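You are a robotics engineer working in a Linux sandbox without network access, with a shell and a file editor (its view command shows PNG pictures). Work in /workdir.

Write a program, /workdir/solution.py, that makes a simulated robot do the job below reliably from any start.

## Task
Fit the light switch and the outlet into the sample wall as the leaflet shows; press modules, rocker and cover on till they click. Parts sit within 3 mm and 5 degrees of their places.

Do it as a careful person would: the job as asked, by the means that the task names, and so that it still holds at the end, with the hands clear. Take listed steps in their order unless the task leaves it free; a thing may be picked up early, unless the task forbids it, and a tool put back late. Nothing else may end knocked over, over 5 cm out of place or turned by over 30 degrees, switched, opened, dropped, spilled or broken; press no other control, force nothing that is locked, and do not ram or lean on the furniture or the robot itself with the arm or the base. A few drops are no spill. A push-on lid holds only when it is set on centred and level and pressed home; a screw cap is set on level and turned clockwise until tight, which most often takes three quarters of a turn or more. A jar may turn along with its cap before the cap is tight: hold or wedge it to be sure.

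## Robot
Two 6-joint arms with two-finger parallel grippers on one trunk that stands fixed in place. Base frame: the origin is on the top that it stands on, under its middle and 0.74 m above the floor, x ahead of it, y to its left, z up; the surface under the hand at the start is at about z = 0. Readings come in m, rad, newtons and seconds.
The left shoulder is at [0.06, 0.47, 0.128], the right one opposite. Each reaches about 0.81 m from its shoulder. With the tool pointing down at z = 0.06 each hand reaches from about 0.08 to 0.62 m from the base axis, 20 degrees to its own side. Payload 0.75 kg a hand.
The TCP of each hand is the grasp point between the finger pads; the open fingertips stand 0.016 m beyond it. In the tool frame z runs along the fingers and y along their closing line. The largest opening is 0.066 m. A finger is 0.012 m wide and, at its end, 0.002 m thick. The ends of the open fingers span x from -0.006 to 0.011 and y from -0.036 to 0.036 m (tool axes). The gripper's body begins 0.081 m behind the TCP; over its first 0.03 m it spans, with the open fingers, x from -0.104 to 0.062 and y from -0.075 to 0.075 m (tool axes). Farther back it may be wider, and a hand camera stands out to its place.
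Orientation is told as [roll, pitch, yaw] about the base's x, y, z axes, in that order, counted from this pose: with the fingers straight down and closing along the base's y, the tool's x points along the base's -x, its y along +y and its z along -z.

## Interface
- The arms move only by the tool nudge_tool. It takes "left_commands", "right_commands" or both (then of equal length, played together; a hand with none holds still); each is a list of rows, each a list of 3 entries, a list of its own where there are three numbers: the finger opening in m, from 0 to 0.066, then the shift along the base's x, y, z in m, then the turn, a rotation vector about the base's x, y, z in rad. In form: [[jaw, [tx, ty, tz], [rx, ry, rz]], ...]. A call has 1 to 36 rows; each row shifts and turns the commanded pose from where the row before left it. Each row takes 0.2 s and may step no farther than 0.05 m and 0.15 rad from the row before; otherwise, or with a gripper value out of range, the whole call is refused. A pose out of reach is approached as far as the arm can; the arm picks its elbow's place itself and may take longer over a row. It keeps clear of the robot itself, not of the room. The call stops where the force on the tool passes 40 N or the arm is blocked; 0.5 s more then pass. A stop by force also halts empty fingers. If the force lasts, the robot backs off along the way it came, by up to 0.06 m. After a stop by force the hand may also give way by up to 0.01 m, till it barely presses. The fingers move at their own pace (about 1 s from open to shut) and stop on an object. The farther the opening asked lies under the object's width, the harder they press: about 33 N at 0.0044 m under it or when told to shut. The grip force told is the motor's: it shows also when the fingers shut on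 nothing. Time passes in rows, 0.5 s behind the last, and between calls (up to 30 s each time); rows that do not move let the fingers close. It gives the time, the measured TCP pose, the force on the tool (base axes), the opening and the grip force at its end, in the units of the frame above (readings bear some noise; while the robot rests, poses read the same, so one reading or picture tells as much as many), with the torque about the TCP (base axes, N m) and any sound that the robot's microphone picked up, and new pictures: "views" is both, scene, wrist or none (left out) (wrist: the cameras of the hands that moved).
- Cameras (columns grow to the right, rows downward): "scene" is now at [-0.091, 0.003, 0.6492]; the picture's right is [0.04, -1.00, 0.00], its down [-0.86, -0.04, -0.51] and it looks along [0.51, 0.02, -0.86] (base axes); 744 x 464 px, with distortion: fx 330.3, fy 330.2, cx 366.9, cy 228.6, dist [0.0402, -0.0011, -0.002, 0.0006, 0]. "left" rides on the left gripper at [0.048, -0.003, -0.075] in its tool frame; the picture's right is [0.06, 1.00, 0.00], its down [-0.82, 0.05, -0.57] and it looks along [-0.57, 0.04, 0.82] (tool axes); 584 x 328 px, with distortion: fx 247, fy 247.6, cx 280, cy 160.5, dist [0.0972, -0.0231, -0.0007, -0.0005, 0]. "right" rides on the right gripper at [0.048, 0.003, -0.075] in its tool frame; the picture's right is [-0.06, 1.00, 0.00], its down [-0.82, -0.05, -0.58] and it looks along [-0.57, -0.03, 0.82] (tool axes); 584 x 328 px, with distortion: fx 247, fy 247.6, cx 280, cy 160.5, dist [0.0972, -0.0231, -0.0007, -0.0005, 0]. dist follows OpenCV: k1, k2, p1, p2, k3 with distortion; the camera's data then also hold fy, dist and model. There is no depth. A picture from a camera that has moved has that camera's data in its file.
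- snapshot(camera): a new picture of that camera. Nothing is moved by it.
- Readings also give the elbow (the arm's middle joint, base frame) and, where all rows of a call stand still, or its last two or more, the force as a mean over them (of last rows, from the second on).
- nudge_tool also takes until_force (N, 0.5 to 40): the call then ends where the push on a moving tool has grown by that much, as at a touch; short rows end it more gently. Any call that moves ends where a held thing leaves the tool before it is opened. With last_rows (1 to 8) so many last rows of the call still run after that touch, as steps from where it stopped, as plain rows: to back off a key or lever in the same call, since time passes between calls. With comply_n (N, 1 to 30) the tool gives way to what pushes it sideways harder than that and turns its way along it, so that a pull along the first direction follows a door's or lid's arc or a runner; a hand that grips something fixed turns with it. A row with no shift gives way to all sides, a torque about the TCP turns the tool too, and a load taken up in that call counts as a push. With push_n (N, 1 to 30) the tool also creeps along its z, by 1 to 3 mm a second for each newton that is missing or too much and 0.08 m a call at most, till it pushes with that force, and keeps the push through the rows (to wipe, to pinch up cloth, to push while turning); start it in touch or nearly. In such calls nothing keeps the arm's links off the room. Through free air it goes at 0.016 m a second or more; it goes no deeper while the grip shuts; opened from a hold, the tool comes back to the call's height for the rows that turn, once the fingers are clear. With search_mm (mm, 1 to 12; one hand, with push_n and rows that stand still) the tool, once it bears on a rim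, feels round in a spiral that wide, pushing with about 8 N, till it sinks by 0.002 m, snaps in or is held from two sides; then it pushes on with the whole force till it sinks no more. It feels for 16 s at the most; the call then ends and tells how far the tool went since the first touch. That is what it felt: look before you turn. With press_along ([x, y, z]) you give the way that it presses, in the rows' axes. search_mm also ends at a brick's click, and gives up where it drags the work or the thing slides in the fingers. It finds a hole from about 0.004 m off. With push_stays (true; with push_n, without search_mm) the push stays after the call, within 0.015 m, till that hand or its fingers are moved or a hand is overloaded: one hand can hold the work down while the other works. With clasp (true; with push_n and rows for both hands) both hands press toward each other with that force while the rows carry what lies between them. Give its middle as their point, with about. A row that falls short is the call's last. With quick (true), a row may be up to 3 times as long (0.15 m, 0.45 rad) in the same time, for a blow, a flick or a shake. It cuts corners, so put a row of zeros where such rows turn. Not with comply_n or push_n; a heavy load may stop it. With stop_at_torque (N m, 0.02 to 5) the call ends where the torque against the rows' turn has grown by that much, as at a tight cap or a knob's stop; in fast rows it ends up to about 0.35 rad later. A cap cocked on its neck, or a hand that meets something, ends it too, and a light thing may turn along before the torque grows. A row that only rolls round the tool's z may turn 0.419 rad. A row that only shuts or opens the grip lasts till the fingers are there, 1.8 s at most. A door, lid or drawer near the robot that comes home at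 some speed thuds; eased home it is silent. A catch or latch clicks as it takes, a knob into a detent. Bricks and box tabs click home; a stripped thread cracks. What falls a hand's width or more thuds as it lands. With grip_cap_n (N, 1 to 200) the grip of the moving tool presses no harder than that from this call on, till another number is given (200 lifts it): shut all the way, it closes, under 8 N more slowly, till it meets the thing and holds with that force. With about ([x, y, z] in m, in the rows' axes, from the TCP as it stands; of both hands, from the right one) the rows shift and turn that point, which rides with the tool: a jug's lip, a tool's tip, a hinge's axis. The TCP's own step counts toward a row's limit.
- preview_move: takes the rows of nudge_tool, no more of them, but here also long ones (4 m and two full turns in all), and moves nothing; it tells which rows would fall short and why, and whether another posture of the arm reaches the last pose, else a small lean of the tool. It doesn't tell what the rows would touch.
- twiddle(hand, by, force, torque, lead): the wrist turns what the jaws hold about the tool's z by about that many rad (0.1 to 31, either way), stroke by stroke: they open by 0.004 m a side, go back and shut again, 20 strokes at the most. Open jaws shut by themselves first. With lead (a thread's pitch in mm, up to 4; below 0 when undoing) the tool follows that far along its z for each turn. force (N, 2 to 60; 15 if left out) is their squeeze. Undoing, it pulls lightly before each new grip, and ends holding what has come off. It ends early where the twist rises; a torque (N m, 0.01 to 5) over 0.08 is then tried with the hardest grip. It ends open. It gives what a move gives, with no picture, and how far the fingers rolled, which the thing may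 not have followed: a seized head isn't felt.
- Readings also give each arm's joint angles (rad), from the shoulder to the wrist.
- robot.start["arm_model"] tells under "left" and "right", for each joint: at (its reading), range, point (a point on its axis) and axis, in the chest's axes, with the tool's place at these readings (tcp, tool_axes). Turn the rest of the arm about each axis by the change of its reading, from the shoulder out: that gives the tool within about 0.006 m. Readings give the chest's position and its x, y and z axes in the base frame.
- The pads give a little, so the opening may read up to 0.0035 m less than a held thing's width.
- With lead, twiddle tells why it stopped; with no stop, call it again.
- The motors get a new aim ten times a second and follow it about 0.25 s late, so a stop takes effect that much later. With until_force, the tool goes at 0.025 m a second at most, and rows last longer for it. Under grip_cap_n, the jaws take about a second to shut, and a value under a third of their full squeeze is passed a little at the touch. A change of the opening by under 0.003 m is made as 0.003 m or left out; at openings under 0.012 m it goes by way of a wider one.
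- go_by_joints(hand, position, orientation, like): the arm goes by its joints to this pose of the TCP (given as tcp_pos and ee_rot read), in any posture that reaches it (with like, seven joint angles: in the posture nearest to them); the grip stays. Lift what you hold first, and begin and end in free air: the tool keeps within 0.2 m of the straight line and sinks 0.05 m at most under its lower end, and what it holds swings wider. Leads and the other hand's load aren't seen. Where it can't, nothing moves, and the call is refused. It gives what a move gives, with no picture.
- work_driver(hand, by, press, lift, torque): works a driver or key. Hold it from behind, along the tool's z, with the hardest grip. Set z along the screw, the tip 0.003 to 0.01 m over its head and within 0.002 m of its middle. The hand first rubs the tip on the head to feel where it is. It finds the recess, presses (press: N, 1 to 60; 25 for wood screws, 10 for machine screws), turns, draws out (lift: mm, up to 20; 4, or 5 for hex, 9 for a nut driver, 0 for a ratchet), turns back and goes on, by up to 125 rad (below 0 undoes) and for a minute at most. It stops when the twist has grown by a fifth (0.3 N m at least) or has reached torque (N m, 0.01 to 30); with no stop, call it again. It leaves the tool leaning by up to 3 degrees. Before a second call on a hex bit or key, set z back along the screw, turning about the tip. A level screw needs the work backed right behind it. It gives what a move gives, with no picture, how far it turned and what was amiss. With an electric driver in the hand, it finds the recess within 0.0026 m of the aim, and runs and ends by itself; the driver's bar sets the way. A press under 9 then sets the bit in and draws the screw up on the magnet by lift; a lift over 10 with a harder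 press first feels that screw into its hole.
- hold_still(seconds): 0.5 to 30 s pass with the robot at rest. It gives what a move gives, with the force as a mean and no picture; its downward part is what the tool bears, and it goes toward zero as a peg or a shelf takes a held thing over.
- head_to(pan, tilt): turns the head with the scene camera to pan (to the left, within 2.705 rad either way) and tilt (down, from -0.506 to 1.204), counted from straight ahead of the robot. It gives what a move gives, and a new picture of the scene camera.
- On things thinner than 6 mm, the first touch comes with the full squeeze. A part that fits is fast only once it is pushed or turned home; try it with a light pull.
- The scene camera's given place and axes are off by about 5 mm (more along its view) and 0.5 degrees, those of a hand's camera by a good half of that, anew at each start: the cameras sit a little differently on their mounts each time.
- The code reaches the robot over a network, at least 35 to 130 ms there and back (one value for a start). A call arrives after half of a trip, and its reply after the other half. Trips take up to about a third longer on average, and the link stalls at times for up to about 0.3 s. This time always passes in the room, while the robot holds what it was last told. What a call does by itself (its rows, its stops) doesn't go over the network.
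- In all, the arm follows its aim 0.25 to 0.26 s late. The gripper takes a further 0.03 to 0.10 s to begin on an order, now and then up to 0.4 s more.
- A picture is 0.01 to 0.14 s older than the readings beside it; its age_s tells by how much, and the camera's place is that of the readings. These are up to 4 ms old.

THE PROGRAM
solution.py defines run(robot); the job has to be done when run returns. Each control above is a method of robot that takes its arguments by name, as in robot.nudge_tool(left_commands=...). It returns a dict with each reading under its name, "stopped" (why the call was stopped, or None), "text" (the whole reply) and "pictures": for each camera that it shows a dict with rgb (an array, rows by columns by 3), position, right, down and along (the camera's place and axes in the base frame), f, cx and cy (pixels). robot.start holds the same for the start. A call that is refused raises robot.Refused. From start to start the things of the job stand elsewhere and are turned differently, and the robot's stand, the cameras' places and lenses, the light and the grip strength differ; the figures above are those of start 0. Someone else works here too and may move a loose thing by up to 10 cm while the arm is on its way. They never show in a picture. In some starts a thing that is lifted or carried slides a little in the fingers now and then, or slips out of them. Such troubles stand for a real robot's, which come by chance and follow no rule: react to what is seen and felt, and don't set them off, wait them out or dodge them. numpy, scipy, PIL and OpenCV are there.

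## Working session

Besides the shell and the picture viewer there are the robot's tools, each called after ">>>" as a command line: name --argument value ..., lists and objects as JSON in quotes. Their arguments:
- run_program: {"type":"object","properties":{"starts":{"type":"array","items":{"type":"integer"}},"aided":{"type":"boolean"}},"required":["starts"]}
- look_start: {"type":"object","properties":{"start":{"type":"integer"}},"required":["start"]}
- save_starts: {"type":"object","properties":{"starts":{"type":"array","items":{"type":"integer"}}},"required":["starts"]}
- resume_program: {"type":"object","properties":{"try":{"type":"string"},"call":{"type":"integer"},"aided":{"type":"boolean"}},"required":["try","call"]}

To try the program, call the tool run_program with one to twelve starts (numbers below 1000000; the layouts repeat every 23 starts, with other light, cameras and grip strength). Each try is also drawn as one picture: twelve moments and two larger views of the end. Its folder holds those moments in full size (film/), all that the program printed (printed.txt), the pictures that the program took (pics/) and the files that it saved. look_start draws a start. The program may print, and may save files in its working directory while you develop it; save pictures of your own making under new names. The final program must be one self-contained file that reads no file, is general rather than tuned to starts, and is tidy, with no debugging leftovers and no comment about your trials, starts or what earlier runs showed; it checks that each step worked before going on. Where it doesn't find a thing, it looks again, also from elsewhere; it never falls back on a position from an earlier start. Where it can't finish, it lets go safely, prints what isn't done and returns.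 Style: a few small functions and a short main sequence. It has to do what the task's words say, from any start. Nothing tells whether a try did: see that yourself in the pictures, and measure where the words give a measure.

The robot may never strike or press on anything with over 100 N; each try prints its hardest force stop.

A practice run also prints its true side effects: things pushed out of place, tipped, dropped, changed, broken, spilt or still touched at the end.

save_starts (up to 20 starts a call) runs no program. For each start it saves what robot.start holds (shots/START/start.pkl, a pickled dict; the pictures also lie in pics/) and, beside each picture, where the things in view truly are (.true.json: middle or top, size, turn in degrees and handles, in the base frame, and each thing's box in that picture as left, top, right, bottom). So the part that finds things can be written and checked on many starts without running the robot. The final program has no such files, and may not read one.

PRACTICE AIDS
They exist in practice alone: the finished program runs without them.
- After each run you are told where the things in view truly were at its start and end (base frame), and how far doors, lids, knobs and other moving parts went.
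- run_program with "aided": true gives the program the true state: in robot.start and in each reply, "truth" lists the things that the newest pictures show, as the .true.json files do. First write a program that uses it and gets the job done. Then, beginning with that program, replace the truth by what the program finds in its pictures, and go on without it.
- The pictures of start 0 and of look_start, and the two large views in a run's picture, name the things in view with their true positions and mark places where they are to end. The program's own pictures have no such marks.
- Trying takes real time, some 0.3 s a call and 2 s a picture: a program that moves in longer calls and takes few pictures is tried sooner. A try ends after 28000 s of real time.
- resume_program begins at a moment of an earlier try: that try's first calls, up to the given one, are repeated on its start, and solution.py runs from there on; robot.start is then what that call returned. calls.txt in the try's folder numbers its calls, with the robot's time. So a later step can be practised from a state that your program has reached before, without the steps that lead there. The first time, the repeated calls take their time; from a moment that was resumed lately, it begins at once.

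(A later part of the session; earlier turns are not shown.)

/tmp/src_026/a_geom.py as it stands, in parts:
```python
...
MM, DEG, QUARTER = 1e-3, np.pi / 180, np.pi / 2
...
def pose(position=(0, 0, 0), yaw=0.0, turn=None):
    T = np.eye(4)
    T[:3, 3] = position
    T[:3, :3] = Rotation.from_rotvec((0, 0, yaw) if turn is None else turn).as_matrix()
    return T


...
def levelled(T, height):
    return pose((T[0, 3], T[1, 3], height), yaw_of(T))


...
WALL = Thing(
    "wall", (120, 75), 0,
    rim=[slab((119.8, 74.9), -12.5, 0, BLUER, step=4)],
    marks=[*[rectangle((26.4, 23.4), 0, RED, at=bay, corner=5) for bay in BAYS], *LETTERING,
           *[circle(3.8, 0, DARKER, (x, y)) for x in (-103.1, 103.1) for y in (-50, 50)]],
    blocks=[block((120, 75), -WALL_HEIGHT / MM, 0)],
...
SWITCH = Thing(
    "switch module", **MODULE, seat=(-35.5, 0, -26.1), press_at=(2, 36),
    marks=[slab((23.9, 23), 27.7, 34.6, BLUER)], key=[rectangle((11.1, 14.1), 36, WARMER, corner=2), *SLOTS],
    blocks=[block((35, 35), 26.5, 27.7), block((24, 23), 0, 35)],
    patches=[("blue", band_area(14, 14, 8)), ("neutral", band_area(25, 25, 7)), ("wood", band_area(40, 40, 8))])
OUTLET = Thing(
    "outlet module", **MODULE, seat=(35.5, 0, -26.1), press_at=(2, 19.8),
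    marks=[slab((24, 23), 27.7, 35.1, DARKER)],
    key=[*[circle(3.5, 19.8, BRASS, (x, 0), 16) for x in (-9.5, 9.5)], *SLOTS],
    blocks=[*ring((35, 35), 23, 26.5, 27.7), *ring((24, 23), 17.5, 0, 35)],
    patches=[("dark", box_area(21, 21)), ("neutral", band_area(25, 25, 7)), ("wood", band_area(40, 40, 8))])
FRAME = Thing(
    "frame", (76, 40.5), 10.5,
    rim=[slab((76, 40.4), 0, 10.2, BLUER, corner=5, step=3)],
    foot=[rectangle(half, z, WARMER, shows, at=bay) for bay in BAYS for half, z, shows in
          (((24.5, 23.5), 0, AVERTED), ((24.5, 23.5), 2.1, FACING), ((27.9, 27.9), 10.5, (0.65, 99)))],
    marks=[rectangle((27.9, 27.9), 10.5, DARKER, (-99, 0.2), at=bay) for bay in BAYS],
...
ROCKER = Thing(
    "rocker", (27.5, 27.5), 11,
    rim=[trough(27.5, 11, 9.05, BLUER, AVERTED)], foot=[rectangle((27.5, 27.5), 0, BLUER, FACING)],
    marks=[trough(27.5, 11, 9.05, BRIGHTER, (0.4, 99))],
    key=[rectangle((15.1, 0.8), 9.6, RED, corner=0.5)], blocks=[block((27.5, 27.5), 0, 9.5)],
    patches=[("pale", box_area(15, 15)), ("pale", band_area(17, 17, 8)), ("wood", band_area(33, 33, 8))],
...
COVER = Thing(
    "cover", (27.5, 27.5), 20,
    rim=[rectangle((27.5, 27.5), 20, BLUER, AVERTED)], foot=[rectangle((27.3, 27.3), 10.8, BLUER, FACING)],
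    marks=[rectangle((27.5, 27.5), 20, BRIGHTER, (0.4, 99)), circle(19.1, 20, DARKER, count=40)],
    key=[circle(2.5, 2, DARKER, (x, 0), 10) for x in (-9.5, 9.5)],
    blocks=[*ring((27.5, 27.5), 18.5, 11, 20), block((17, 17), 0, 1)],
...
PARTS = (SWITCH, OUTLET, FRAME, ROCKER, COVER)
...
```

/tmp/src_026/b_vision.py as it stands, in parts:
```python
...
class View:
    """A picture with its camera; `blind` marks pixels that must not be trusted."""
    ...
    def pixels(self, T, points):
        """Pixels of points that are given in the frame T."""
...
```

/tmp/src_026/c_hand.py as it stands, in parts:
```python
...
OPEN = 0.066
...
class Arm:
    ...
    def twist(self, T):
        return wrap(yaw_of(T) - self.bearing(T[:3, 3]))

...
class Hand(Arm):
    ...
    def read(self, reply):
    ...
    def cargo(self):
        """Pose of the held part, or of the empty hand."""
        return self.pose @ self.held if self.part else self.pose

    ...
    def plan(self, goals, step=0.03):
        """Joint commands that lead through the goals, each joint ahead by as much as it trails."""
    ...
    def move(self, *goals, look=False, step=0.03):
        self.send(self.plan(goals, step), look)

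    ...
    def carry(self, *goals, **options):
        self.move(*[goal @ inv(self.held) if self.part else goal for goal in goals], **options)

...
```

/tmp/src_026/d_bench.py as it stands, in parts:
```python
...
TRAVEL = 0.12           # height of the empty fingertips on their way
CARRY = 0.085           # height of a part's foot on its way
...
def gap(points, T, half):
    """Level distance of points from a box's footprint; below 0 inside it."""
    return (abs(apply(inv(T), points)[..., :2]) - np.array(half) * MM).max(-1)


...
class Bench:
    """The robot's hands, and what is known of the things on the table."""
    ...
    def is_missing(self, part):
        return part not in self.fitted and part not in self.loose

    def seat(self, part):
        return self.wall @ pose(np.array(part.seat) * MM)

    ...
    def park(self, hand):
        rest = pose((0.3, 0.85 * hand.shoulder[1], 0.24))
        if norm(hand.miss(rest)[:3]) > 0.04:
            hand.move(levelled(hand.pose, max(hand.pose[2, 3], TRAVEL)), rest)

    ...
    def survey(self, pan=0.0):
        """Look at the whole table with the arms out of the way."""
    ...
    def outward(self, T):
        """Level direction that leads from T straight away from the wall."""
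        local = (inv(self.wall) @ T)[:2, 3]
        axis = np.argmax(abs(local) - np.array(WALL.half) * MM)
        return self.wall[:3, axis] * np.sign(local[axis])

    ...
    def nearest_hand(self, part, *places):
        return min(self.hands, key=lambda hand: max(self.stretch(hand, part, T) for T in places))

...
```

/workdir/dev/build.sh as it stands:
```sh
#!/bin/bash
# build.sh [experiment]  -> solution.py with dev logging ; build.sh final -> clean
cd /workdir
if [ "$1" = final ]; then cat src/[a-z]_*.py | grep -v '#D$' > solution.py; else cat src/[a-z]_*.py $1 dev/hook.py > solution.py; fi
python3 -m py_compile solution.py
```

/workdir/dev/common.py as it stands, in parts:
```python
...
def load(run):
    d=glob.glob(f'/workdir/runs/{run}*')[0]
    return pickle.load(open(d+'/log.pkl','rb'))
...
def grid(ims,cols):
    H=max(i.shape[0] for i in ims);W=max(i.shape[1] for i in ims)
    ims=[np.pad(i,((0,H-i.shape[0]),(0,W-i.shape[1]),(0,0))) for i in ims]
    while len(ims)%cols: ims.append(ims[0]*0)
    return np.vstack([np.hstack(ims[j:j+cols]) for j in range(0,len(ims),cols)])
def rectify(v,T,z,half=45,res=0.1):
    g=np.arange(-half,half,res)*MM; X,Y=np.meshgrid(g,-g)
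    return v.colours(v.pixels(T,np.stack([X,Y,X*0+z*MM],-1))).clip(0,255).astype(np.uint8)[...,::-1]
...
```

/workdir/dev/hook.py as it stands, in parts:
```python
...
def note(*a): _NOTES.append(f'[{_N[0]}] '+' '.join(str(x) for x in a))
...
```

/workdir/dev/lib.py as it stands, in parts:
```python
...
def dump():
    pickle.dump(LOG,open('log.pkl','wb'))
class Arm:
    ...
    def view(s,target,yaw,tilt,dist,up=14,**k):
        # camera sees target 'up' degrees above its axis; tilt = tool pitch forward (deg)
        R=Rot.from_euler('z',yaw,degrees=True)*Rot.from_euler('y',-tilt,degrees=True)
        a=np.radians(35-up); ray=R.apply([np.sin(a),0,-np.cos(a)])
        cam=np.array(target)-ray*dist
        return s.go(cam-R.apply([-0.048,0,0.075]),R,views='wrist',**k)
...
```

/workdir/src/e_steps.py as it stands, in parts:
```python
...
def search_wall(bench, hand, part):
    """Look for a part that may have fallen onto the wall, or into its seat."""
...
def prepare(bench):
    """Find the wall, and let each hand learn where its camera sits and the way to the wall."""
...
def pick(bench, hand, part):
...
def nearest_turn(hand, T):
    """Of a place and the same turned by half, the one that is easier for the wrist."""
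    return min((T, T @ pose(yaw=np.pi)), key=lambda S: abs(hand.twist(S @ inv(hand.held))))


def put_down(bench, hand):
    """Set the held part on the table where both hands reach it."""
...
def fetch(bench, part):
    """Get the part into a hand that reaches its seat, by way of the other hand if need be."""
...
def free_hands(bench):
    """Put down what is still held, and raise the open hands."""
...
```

>>> run_program --starts '[12]' --aided true

```text
start 12: the program ran to its end; ended at 6 s after 96 calls; force stops 0; side effects: none; picture: runs/027_start12/film.png
truly, at the start (base frame, m): double frame middle [0.136, 0.255, 0.005], turned -115.0 degrees; switch module middle [0.326, 0.247, 0.018], turned 98.0 degrees; outlet module middle [0.023, -0.143, 0.018], turned -108.0 degrees; switch rocker middle [0.201, -0.383, 0.005], turned -66.0 degrees; outlet cover middle [0.238, -0.191, 0.01], turned 67.0 degrees; switch and outlet leaflet middle [0.519, 0.121, 0.133], turned -92.0 degrees; new cartridge middle [0.2, -0.59, 0.032], turned -90.0 degrees
truly, at the end (base frame, m): double frame middle [0.136, 0.255, 0.005], turned -115.0 degrees; switch module middle [0.326, 0.247, 0.018], turned 98.0 degrees; outlet module middle [0.023, -0.143, 0.018], turned -108.0 degrees; switch rocker middle [0.201, -0.383, 0.005], turned -66.0 degrees; outlet cover middle [0.238, -0.191, 0.01], turned 67.0 degrees; switch and outlet leaflet middle [0.519, 0.121, 0.133], turned -92.0 degrees; new cartridge middle [0.2, -0.59, 0.032], turned -90.0 degrees
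0.55 0.13 ['0.013', '0.077', '0.076', '0.078', '0.067', '0.079', '0.079', '0.078']
{'stopped': None, 'text': 'every row is in reach', 'every row is in reach': '', 'truth': [{'name': 'double frame', 'centre': [0.136, 0.255, 0.005], 'size': [0.152, 0.081, 0.01], 'yaw': -115.0, 'tilt': 0, 'foot_top_z': [0.0, 0.011]}, {'name': 'switch module', 'centre': [0.326, 0.247, 0.018], 'size': [0.07, 0.07, 0.036], 'yaw': 98.0, 'tilt': 0, 'foot_top_z': [0.0, 0.036]}, {'name': 'outlet module', 'centre': [0.023, -0.143, 0.018], 'size': [0.07, 0.07, 0.036], 'yaw': -108.0, 'tilt': 0, 'foot_top_z': [0.0, 0.036]}, {'name': 'switch rocker', 'centre': [0.201, -0.383, 0.005], 'size': [0.055, 0.055, 0.01], 'yaw': -66.0, 'tilt': 0, 'foot_top_z': [0.0, 0.011]}, {'name': 'outlet cover', 'centre': [0.238, -0.191, 0.01], 'size': [0.055, 0.055, 0.02], 'yaw': 67.0, 'tilt': 0, 'foot_top_z': [0.0, 0.02]}, {'name': 'switch and outlet leaflet', 'centre': [0.519, 0.121, 0.133], 'size': [0.42, 0.193, 0.265], 'yaw': -92.0, 'tilt': 0, 'foot_top_z': [0.0, 0.265]}, {'name': 'new cartridge', 'centre': [0.2, -0.59, 0.032], 'size': [0.035, 0.035, 0.064], 'yaw': -90.0, 'tilt': 0, 'foot_top_z': [0.0, 0.064]}]}
0.55 0.15 ['ok', '0.058', '0.076', '0.063', '0.016', '0.053', '0.079', '0.064']
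0.55 0.17 ['ok', '0.016', '0.033', '0.027', 'ok', '0.016', '0.037', '0.028']
0.55 0.19 ['ok', 'ok', 'ok', 'ok', 'ok', 'ok', 'ok', 'ok']
0.55 0.21 ['ok', 'ok', 'ok', 'ok', 'ok', 'ok', 'ok', 'ok']
0.55 0.23 ['ok', 'ok', 'ok', 'ok', 'ok', 'ok', 'ok', 'ok']
1.4 0.13 ['ok', '0.082', '0.082', '0.078', '0.059', '0.078', '0.084', '0.084']
1.4 0.15 ['ok', '0.049', '0.061', '0.042', '0.016', '0.036', '0.06', '0.057']
1.4 0.17 ['ok', 'ok', 'ok', 'ok', 'ok', 'ok', 'ok', '0.019']
1.4 0.19 ['ok', 'ok', 'ok', 'ok', 'ok', 'ok', 'ok', 'ok']
1.4 0.21 ['ok', 'ok', 'ok', 'ok', 'ok', 'ok', 'ok', 'ok']
1.4 0.23 ['ok', 'ok', 'ok', 'ok', 'ok', 'ok', 'ok', 'ok']
every row is in reach
```

```bash
cd /workdir
cat > dev/exp10.py <<'EOF'
_SAMPLES=[]; _rng=np.random.default_rng()
_TN={'double frame':FRAME,'switch module':SWITCH,'outlet module':OUTLET,'switch rocker':ROCKER,'outlet cover':COVER}
def fit_part(bench,part):
    todo=bench.__dict__.setdefault('todo',{p:3 for p in PARTS})
    while todo[part]>0:
        if bench.is_missing(part): bench.survey()
        if bench.is_missing(part): return
        todo[part]-=1
        hand=fetch(bench,part)
        goal=levelled(nearest_turn(hand,bench.seat(part)),CARRY)
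        hand.carry(levelled(hand.cargo,CARRY)); hand.error=hand.wall_error
        cmds=hand.plan([goal@inv(hand.held)])
        rows=hand.rows([hand.angles+hand.lead,*cmds]); p=hand.cargo[:3,3].copy()
        want=_rng.uniform(0,0.07 if part is FRAME else 0.04); op=0.0
        out=[]
        for r in rows:
            p=p+r[1]
            if not op and gap(p,bench.wall,WALL.half)<want+0.012: op=min(hand.width+0.012,OPEN); at=gap(p,bench.wall,WALL.half)
            out.append([op,r[1],r[2]])
        hand.read(bench.robot.nudge_tool(**{hand.side+'_commands':out[:36]},views='none')); hand.lead=np.zeros(6)
        hand.part=None; hand.opening=OPEN
        hand.move(levelled(hand.pose,TRAVEL+0.02))
        for h in bench.hands: bench.park(h)
        r=bench.robot.head_to(pan=0,tilt=1.1)
        t=[t for t in r['truth'] if _TN.get(t['name']) is part]; t=t and t[0]
        g=t and gap(np.array(t['centre']),bench.wall,WALL.half)
        note('SAMPLE',part.name,round(at*1e3),t and (round(g*1e3),t['centre'],t['yaw'],t['tilt']))
        if t and t['tilt']<4 and t['centre'][2]<0.025: continue
        if t and g<-0.005 and t['tilt']<30:
            search_wall(bench,hand,part)
            if part in bench.loose: pick(bench,hand,part); put_down(bench,hand); continue
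        s=dict(part=part.name,wall=bench.wall,scene=r['pictures']['scene'],truth=t,views=[]); _SAMPLES.append(s)
        if t:
            c=np.array(t['centre']); h=bench.nearest_hand(part,pose(c)); h.error=h.wall_error
            o=bench.outward(pose(c)); y0=np.arctan2(-o[1],-o[0])
            for y in (y0,y0+1.3,y0-1.3):
                T=pose((*c[:2],0.14),y)@pose((-0.03,0,0))
                if abs(h.twist(T))<160*DEG:
                    h.move(T,look=True); s['views'].append((h.view.picture,h.view.pose.copy(),h.view.blind))
        _pk.dump(_SAMPLES,open('samples.pkl','wb'))
        return
def run(robot):
    bench=Bench(robot); prepare(bench)
    for part in (COVER,ROCKER,OUTLET,SWITCH,FRAME):
        for k in range(3):
            try: free_hands(bench); fit_part(bench,part); break
            except Trouble as e: note('Trouble',e)
EOF
dev/build.sh dev/exp10.py
```

```text
(no output)
```

>>> run_program --starts '[10,13,14,15,17,22]' --aided true

```text
start 10: the program ran to its end; ended at 393 s after 190 calls; force stops 0; side effects: none; picture: runs/028_start10/film.png
truly, at the start (base frame, m): double frame middle [0.173, 0.213, 0.005], turned -11.0 degrees; switch module middle [0.362, 0.189, 0.018], turned -26.0 degrees; outlet module middle [0.358, -0.374, 0.018], turned -149.0 degrees; switch rocker middle [0.301, -0.272, 0.005], turned -11.0 degrees; outlet cover middle [0.206, -0.28, 0.01], turned -21.0 degrees; switch and outlet leaflet middle [0.58, -0.146, 0.133], turned -90.0 degrees; new cartridge middle [0.25, -0.64, 0.032], turned -90.0 degrees
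truly, at the end (base frame, m): double frame middle [0.173, -0.043, 0.005], turned 96.0 degrees; switch module middle [0.408, 0.056, 0.03], turned -56.0 degrees; outlet module middle [0.342, -0.212, 0.018], turned -83.0 degrees; switch rocker middle [0.28, -0.206, 0.005], turned 3.0 degrees; outlet cover middle [0.178, -0.219, 0.01], turned 70.0 degrees; new cartridge middle [0.25, -0.64, 0.032], turned -90.0 degrees; switch and outlet leaflet middle [0.58, -0.146, 0.133], turned -90.0 degrees

start 13: the program ran to its end; ended at 463 s after 238 calls; force stops 0; side effects: none; picture: runs/028_start13/film.png
truly, at the start (base frame, m): double frame middle [0.165, 0.176, 0.005], turned 113.0 degrees; switch module middle [0.367, 0.202, 0.018], turned 17.0 degrees; outlet module middle [0.343, -0.358, 0.018], turned 107.0 degrees; switch rocker middle [0.313, -0.232, 0.005], turned 179.0 degrees; outlet cover middle [0.201, -0.279, 0.01], turned -59.0 degrees; switch and outlet leaflet middle [0.538, -0.121, 0.133], turned -96.0 degrees; new cartridge middle [0.25, -0.64, 0.032], turned -90.0 degrees
truly, at the end (base frame, m): double frame middle [0.169, 0.001, 0.005], turned -92.0 degrees; switch module middle [0.347, 0.129, 0.027], turned 17.0 degrees; outlet module middle [0.347, -0.267, 0.023], turned 88.0 degrees; switch rocker middle [0.287, -0.264, 0.005], turned 113.0 degrees; outlet cover middle [0.233, -0.199, 0.01], turned -87.0 degrees; new cartridge middle [0.25, -0.64, 0.032], turned -90.0 degrees; switch and outlet leaflet middle [0.538, -0.121, 0.133], turned -96.0 degrees

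start 14: the program ran to its end; ended at 361 s after 178 calls; force stops 0; side effects: none; picture: runs/028_start14/film.png
truly, at the start (base frame, m): double frame middle [0.153, 0.237, 0.005], turned -88.0 degrees; switch module middle [0.347, 0.149, 0.018], turned -114.0 degrees; outlet module middle [0.203, -0.244, 0.018], turned 34.0 degrees; switch rocker middle [0.116, -0.031, 0.005], turned 80.0 degrees; outlet cover middle [0.372, -0.371, 0.01], turned 61.0 degrees; switch and outlet leaflet middle [0.567, 0.004, 0.133], turned -90.0 degrees
truly, at the end (base frame, m): double frame middle [0.178, -0.01, 0.016], turned -94.0 degrees; switch module middle [0.342, 0.213, 0.018], turned 98.0 degrees; outlet module middle [0.151, -0.213, 0.018], turned 21.0 degrees; switch rocker middle [0.196, -0.014, 0.005], turned 69.0 degrees; outlet cover middle [0.344, -0.22, 0.01], turned 94.0 degrees; switch and outlet leaflet middle [0.567, 0.004, 0.133], turned -90.0 degrees

start 15: the program ran to its end; ended at 387 s after 199 calls; force stops 0; side effects: none; picture: runs/028_start15/film.png
truly, at the start (base frame, m): double frame middle [0.273, 0.478, 0.005], turned -21.0 degrees; switch module middle [0.419, 0.459, 0.018], turned 163.0 degrees; outlet module middle [0.259, -0.182, 0.018], turned 87.0 degrees; switch rocker middle [0.345, -0.082, 0.005], turned -118.0 degrees; outlet cover middle [0.137, -0.15, 0.01], turned -74.0 degrees; switch and outlet leaflet middle [0.557, 0.126, 0.133], turned -94.0 degrees
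truly, at the end (base frame, m): double frame middle [0.276, 0.354, 0.011], turned -47.0 degrees; switch module middle [0.328, 0.421, 0.018], turned -79.0 degrees; outlet module middle [0.19, 0.015, 0.027], turned 53.0 degrees; switch rocker middle [0.24, -0.002, 0.01], turned 92.0 degrees; outlet cover middle [0.254, -0.062, 0.01], turned 125.0 degrees; new cartridge middle [0.25, -0.44, 0.032], turned -90.0 degrees; switch and outlet leaflet middle [0.557, 0.126, 0.133], turned -94.0 degrees; mixer tap leaflet middle [0.559, -0.65, 0.133], turned -90.0 degrees

start 17: the program ran to its end; ended at 208 s after 105 calls; force stops 0; side effects: none; picture: runs/028_start17/film.png
truly, at the start (base frame, m): double frame middle [0.253, 0.274, 0.005], turned 113.0 degrees; switch module middle [0.141, 0.105, 0.018], turned 66.0 degrees; outlet module middle [0.398, -0.23, 0.018], turned -107.0 degrees; switch rocker middle [0.158, -0.118, 0.005], turned -164.0 degrees; outlet cover middle [0.035, -0.269, 0.01], turned 149.0 degrees; switch and outlet leaflet middle [0.581, 0.018, 0.133], turned -91.0 degrees
truly, at the end (base frame, m):

start 22: the program ran to its end; ended at 438 s after 228 calls; force stops 0; side effects: none; picture: runs/028_start22/film.png
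truly, at the start (base frame, m): double frame middle [0.259, 0.294, 0.005], turned -73.0 degrees; switch module middle [0.386, 0.111, 0.018], turned 96.0 degrees; outlet module middle [0.384, -0.25, 0.018], turned -115.0 degrees; switch rocker middle [0.15, -0.185, 0.005], turned 68.0 degrees; outlet cover middle [0.125, -0.293, 0.01], turned -41.0 degrees; switch and outlet leaflet middle [0.557, -0.096, 0.133], turned -87.0 degrees; new cartridge middle [0.25, -0.64, 0.032], turned -90.0 degrees
truly, at the end (base frame, m): double frame middle [0.172, -0.016, 0.005], turned -94.0 degrees; switch module middle [0.41, 0.084, 0.018], turned -145.0 degrees; outlet module middle [0.347, -0.226, 0.018], turned -63.0 degrees; switch rocker middle [0.187, -0.152, 0.005], turned 99.0 degrees; outlet cover middle [0.219, -0.294, 0.01], turned 142.0 degrees; new cartridge middle [0.25, -0.64, 0.032], turned -90.0 degrees; switch and outlet leaflet middle [0.56, -0.097, 0.133], turned -88.0 degrees
```

```bash
cd /workdir && grep -h "SAMPLE\|Trouble" runs/028_*/notes.txt | sed 's/^\[[0-9]*\] //; s/SAMPLE //; s/ module//' | sort -s -k1,1 | awk '{printf "%s | ", $0; if (NR%2==0) print ""}' | cut -c1-230
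```

```text
Trouble the frame is not where it was seen | Trouble the frame is not where it was seen | 
Trouble the rocker is not where it was seen | Trouble the rocker is not where it was seen | 
Trouble the cover is not where it was seen | cover 17 (42, [0.257, -0.205, 0.01], -16.0, 0) | 
cover 24 (63, [0.277, -0.226, 0.015], 6.0, 19) | cover 11 (40, [0.225, -0.215, 0.01], -52.0, 0) | 
cover 27 (58, [0.228, -0.233, 0.01], -61.0, 0) | cover 12 (25, [0.238, -0.2, 0.01], -89.0, 0) | 
cover -3 (39, [0.253, -0.212, 0.01], 128.0, 180) | cover 4 [] | 
cover 27 [] | cover 38 (120, [0.219, -0.294, 0.01], 142.0, 180) | 
frame 1 (40, [0.178, -0.024, 0.005], 90.0, 0) | frame 22 (42, [0.176, -0.022, 0.005], 89.0, 0) | 
frame -1 (45, [0.173, -0.043, 0.005], 96.0, 0) | frame 72 (75, [0.152, 0.002, 0.005], -93.0, 0) | 
frame 23 (58, [0.169, 0.0, 0.005], -92.0, 0) | frame 27 (58, [0.169, 0.001, 0.005], -92.0, 0) | 
frame 24 (46, [0.178, -0.01, 0.016], -94.0, 0) | frame 41 (87, [0.276, 0.354, 0.011], -47.0, 8) | 
frame 6 [] | frame 26 (49, [0.168, -0.01, 0.005], -90.0, 0) | 
frame 3 (35, [0.182, 0.001, 0.005], -85.0, 0) | frame 6 (45, [0.172, -0.016, 0.005], -94.0, 0) | 
outlet 45 (56, [0.337, -0.219, 0.018], -175.0, 0) | outlet 30 (68, [0.341, -0.231, 0.018], -107.0, 0) | 
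outlet 29 (49, [0.342, -0.212, 0.018], -83.0, 0) | outlet 22 (94, [0.347, -0.267, 0.023], 88.0, 15) | 
outlet 23 (46, [0.202, -0.219, 0.018], 39.0, 0) | outlet 50 (38, [0.189, -0.207, 0.018], 20.0, 0) | 
outlet 26 (76, [0.151, -0.213, 0.018], 21.0, 0) | outlet 7 (30, [0.19, 0.015, 0.027], 53.0, 41) | 
outlet 40 [] | outlet 8 (56, [0.347, -0.229, 0.018], -67.0, 0) | 
outlet 11 (50, [0.345, -0.223, 0.018], -70.0, 0) | outlet 25 (53, [0.347, -0.226, 0.018], -63.0, 0) | 
rocker 14 (44, [0.321, -0.207, 0.015], 24.0, 23) | rocker 18 (30, [0.316, -0.204, 0.005], 167.0, 0) | 
rocker 41 (41, [0.316, -0.215, 0.005], 167.0, 0) | rocker 14 (71, [0.296, -0.245, 0.005], 124.0, 180) | 
rocker 27 (55, [0.17, -0.019, 0.005], 80.0, 0) | rocker 24 (55, [0.17, -0.018, 0.005], 80.0, 0) | 
rocker 1 (29, [0.195, -0.012, 0.005], 68.0, 180) | rocker 5 (48, [0.224, -0.021, 0.015], 111.0, 158) | 
rocker 16 [] | rocker 38 (49, [0.169, -0.169, 0.005], 94.0, 0) | 
rocker 16 (32, [0.186, -0.153, 0.005], 99.0, 0) | rocker 23 (31, [0.187, -0.152, 0.005], 99.0, 0) | 
switch 29 (72, [0.334, 0.149, 0.018], -65.0, 0) | switch 22 (40, [0.408, 0.056, 0.03], -56.0, 69) | 
switch 31 (57, [0.348, 0.124, 0.018], -22.0, 0) | switch 39 (61, [0.335, 0.127, 0.018], 7.0, 0) | 
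switch 34 (62, [0.347, 0.129, 0.027], 17.0, 62) | switch -6 (145, [0.342, 0.213, 0.018], 98.0, 180) | 
switch 18 (132, [0.351, 0.4, 0.018], 177.0, 0) | switch 5 [] | 
switch 37 [] | switch 22 (45, [0.388, 0.113, 0.018], 156.0, 0) | 
switch 25 (53, [0.419, 0.08, 0.018], 166.0, 0) | switch 50 (44, [0.41, 0.084, 0.018], -145.0, 0) | 
```

View /workdir/runs/028_start17/film.png

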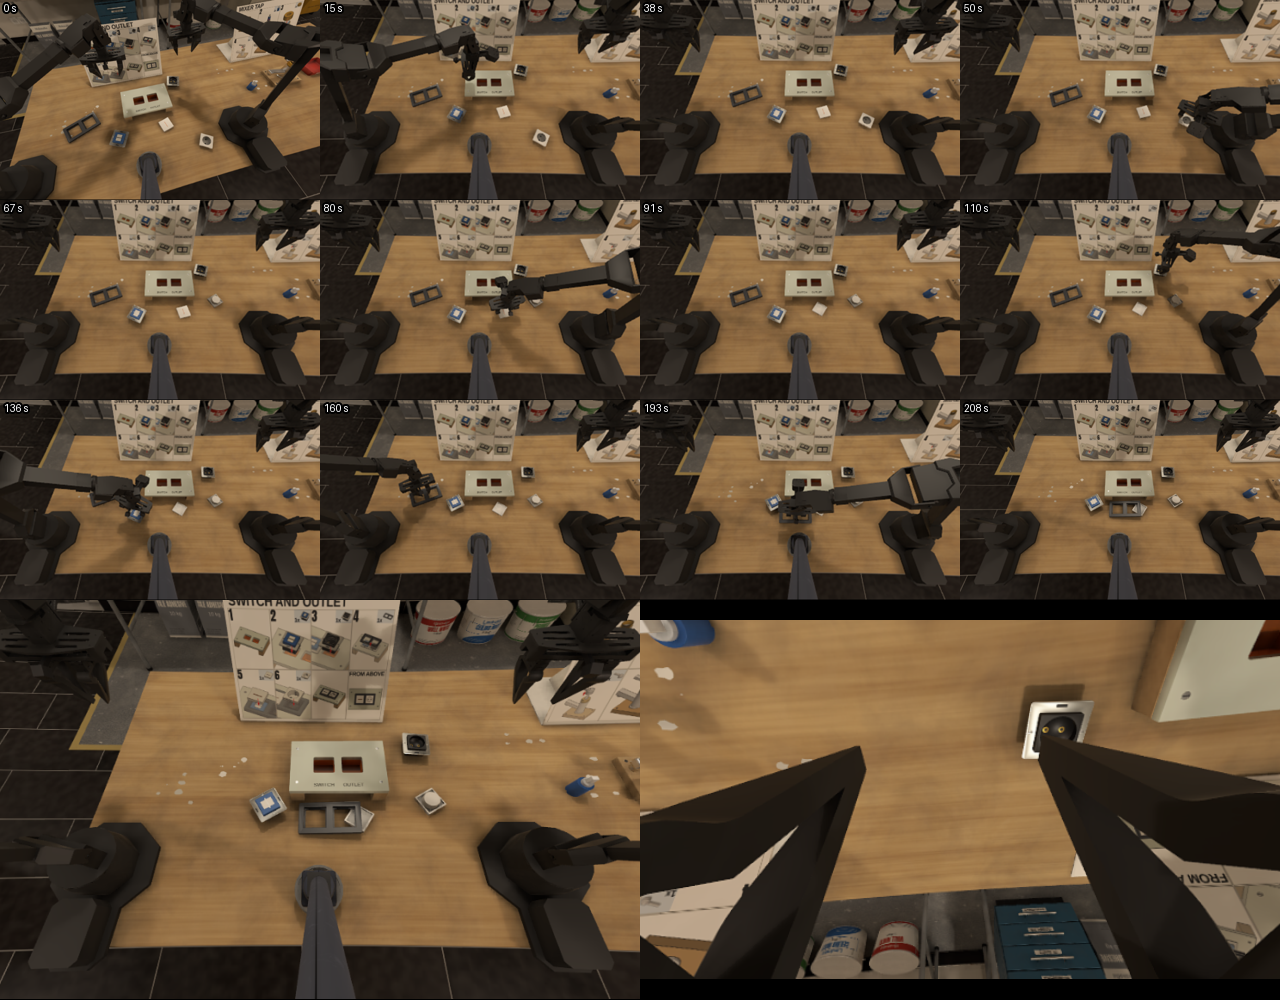

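```bash
cd /workdir && grep -n "SAMPLE\|spot\|!!" runs/028_start17/notes.txt | cut -c1-120 | head -20; cd dev; cat > t9.py <<'EOF'
from common import *
ims=[]
for d in sorted(glob.glob(f'/workdir/runs/{sys.argv[1]}*/samples.pkl')):
    for s in pickle.load(open(d,'rb')):
        t=s['truth']
        if not t: continue
        v=View(s['scene']); a=rectify(v,pose(t['centre']),0,half=110,res=1.0)
        row=[cv2.resize(a,(250,250))]
        for p,cam,blind in s['views']:
            v=View(p,cam); u=v.pixels(np.eye(4),np.array([t['centre']]))[0].astype(int)
            row.append(cv2.getRectSubPix(p['rgb'].astype(np.uint8)[...,::-1].copy(),(220,250),(float(u[0]),float(np.clip(u[1],125,203)))))
        while len(row)<4: row.append(np.zeros((250,220,3),np.uint8))
        im=np.hstack(row); cv2.putText(im,f"{d.split('/')[-2][4:]} {s['part'][:6]} {t['tilt']}",(4,16),0,.6,(0,255,255),1); ims.append(im)
cv2.imwrite('a.png',grid(ims,2))
EOF
python3 t9.py 028
```

```text
3:[3] spot switch module 0.98 [140. 100.]
4:[3] spot outlet module 0.93 [ 395.  -237.5]
5:[3] spot frame 0.95 [250.  267.5]
6:[3] spot rocker 1.0 [ 157.5 -125. ]
7:[3] spot cover 0.99 [  32.5 -277.5]
14:[8] spot switch module 0.98 [140. 100.]
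15:[8] spot outlet module 0.94 [ 395.  -237.5]
16:[8] spot frame 0.95 [250.  267.5]
17:[8] spot rocker 1.0 [ 157.5 -125. ]
18:[8] spot cover 0.99 [ 112.5 -317.5]
28:[12]   !! right thud None 61.5
29:[12] SAMPLE cover 27 []
39:[16] SAMPLE rocker 16 []
49:[20] SAMPLE outlet module 40 []
59:[24]   !! left thud None 145.5
60:[24] SAMPLE switch module 37 []
82:[32] SAMPLE frame 6 []
```

View /workdir/dev/a.png

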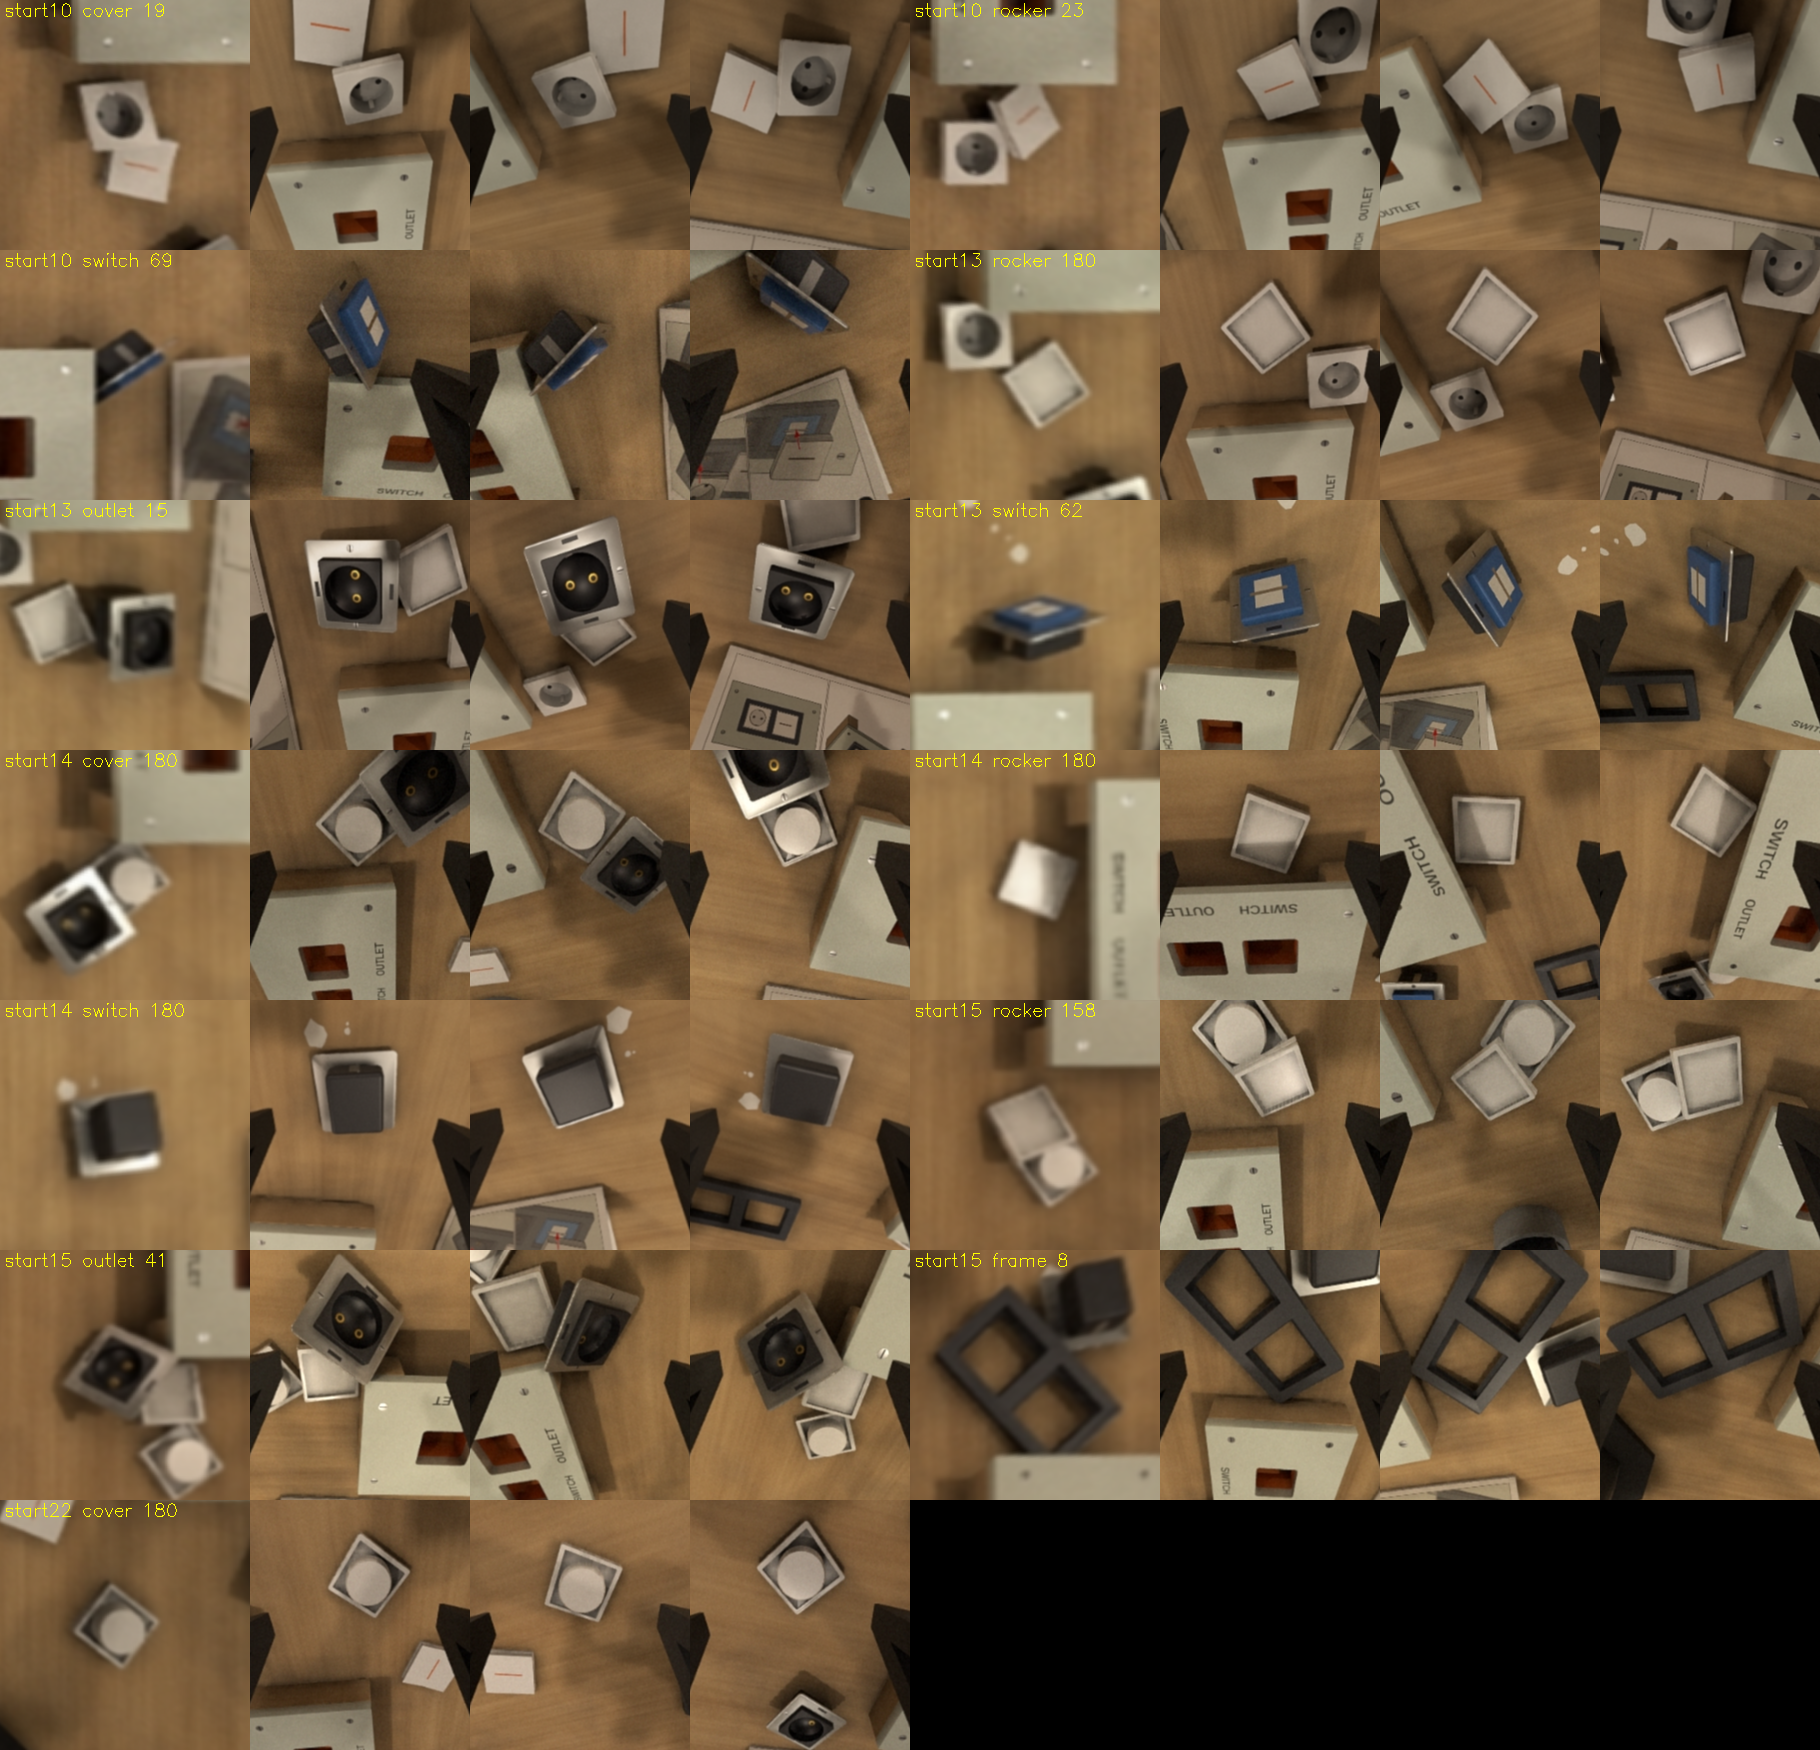

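```bash
cd /workdir/dev && cat > t15.py <<'EOF'
from common import *
ims=[]
for r,name in [('028_start13','rocker'),('028_start14','rocker'),('028_start22','cover'),('028_start14','switch module')]:
    for s in pickle.load(open(f'/workdir/runs/{r}/samples.pkl','rb')):
        if s['part']!=name: continue
        t=s['truth']
        for p,cam,blind in s['views']:
            v=View(p,cam); u=v.pixels(np.eye(4),np.array([t['centre']]))[0].astype(int)
            ims.append(cv2.resize(cv2.getRectSubPix(p['rgb'].astype(np.uint8)[...,::-1].copy(),(130,130),(float(u[0]),float(u[1]))),None,fx=2.8,fy=2.8,interpolation=cv2.INTER_CUBIC))
cv2.imwrite('a.png',grid(ims,4))
EOF
python3 t15.py
```

```text
(no output)
```

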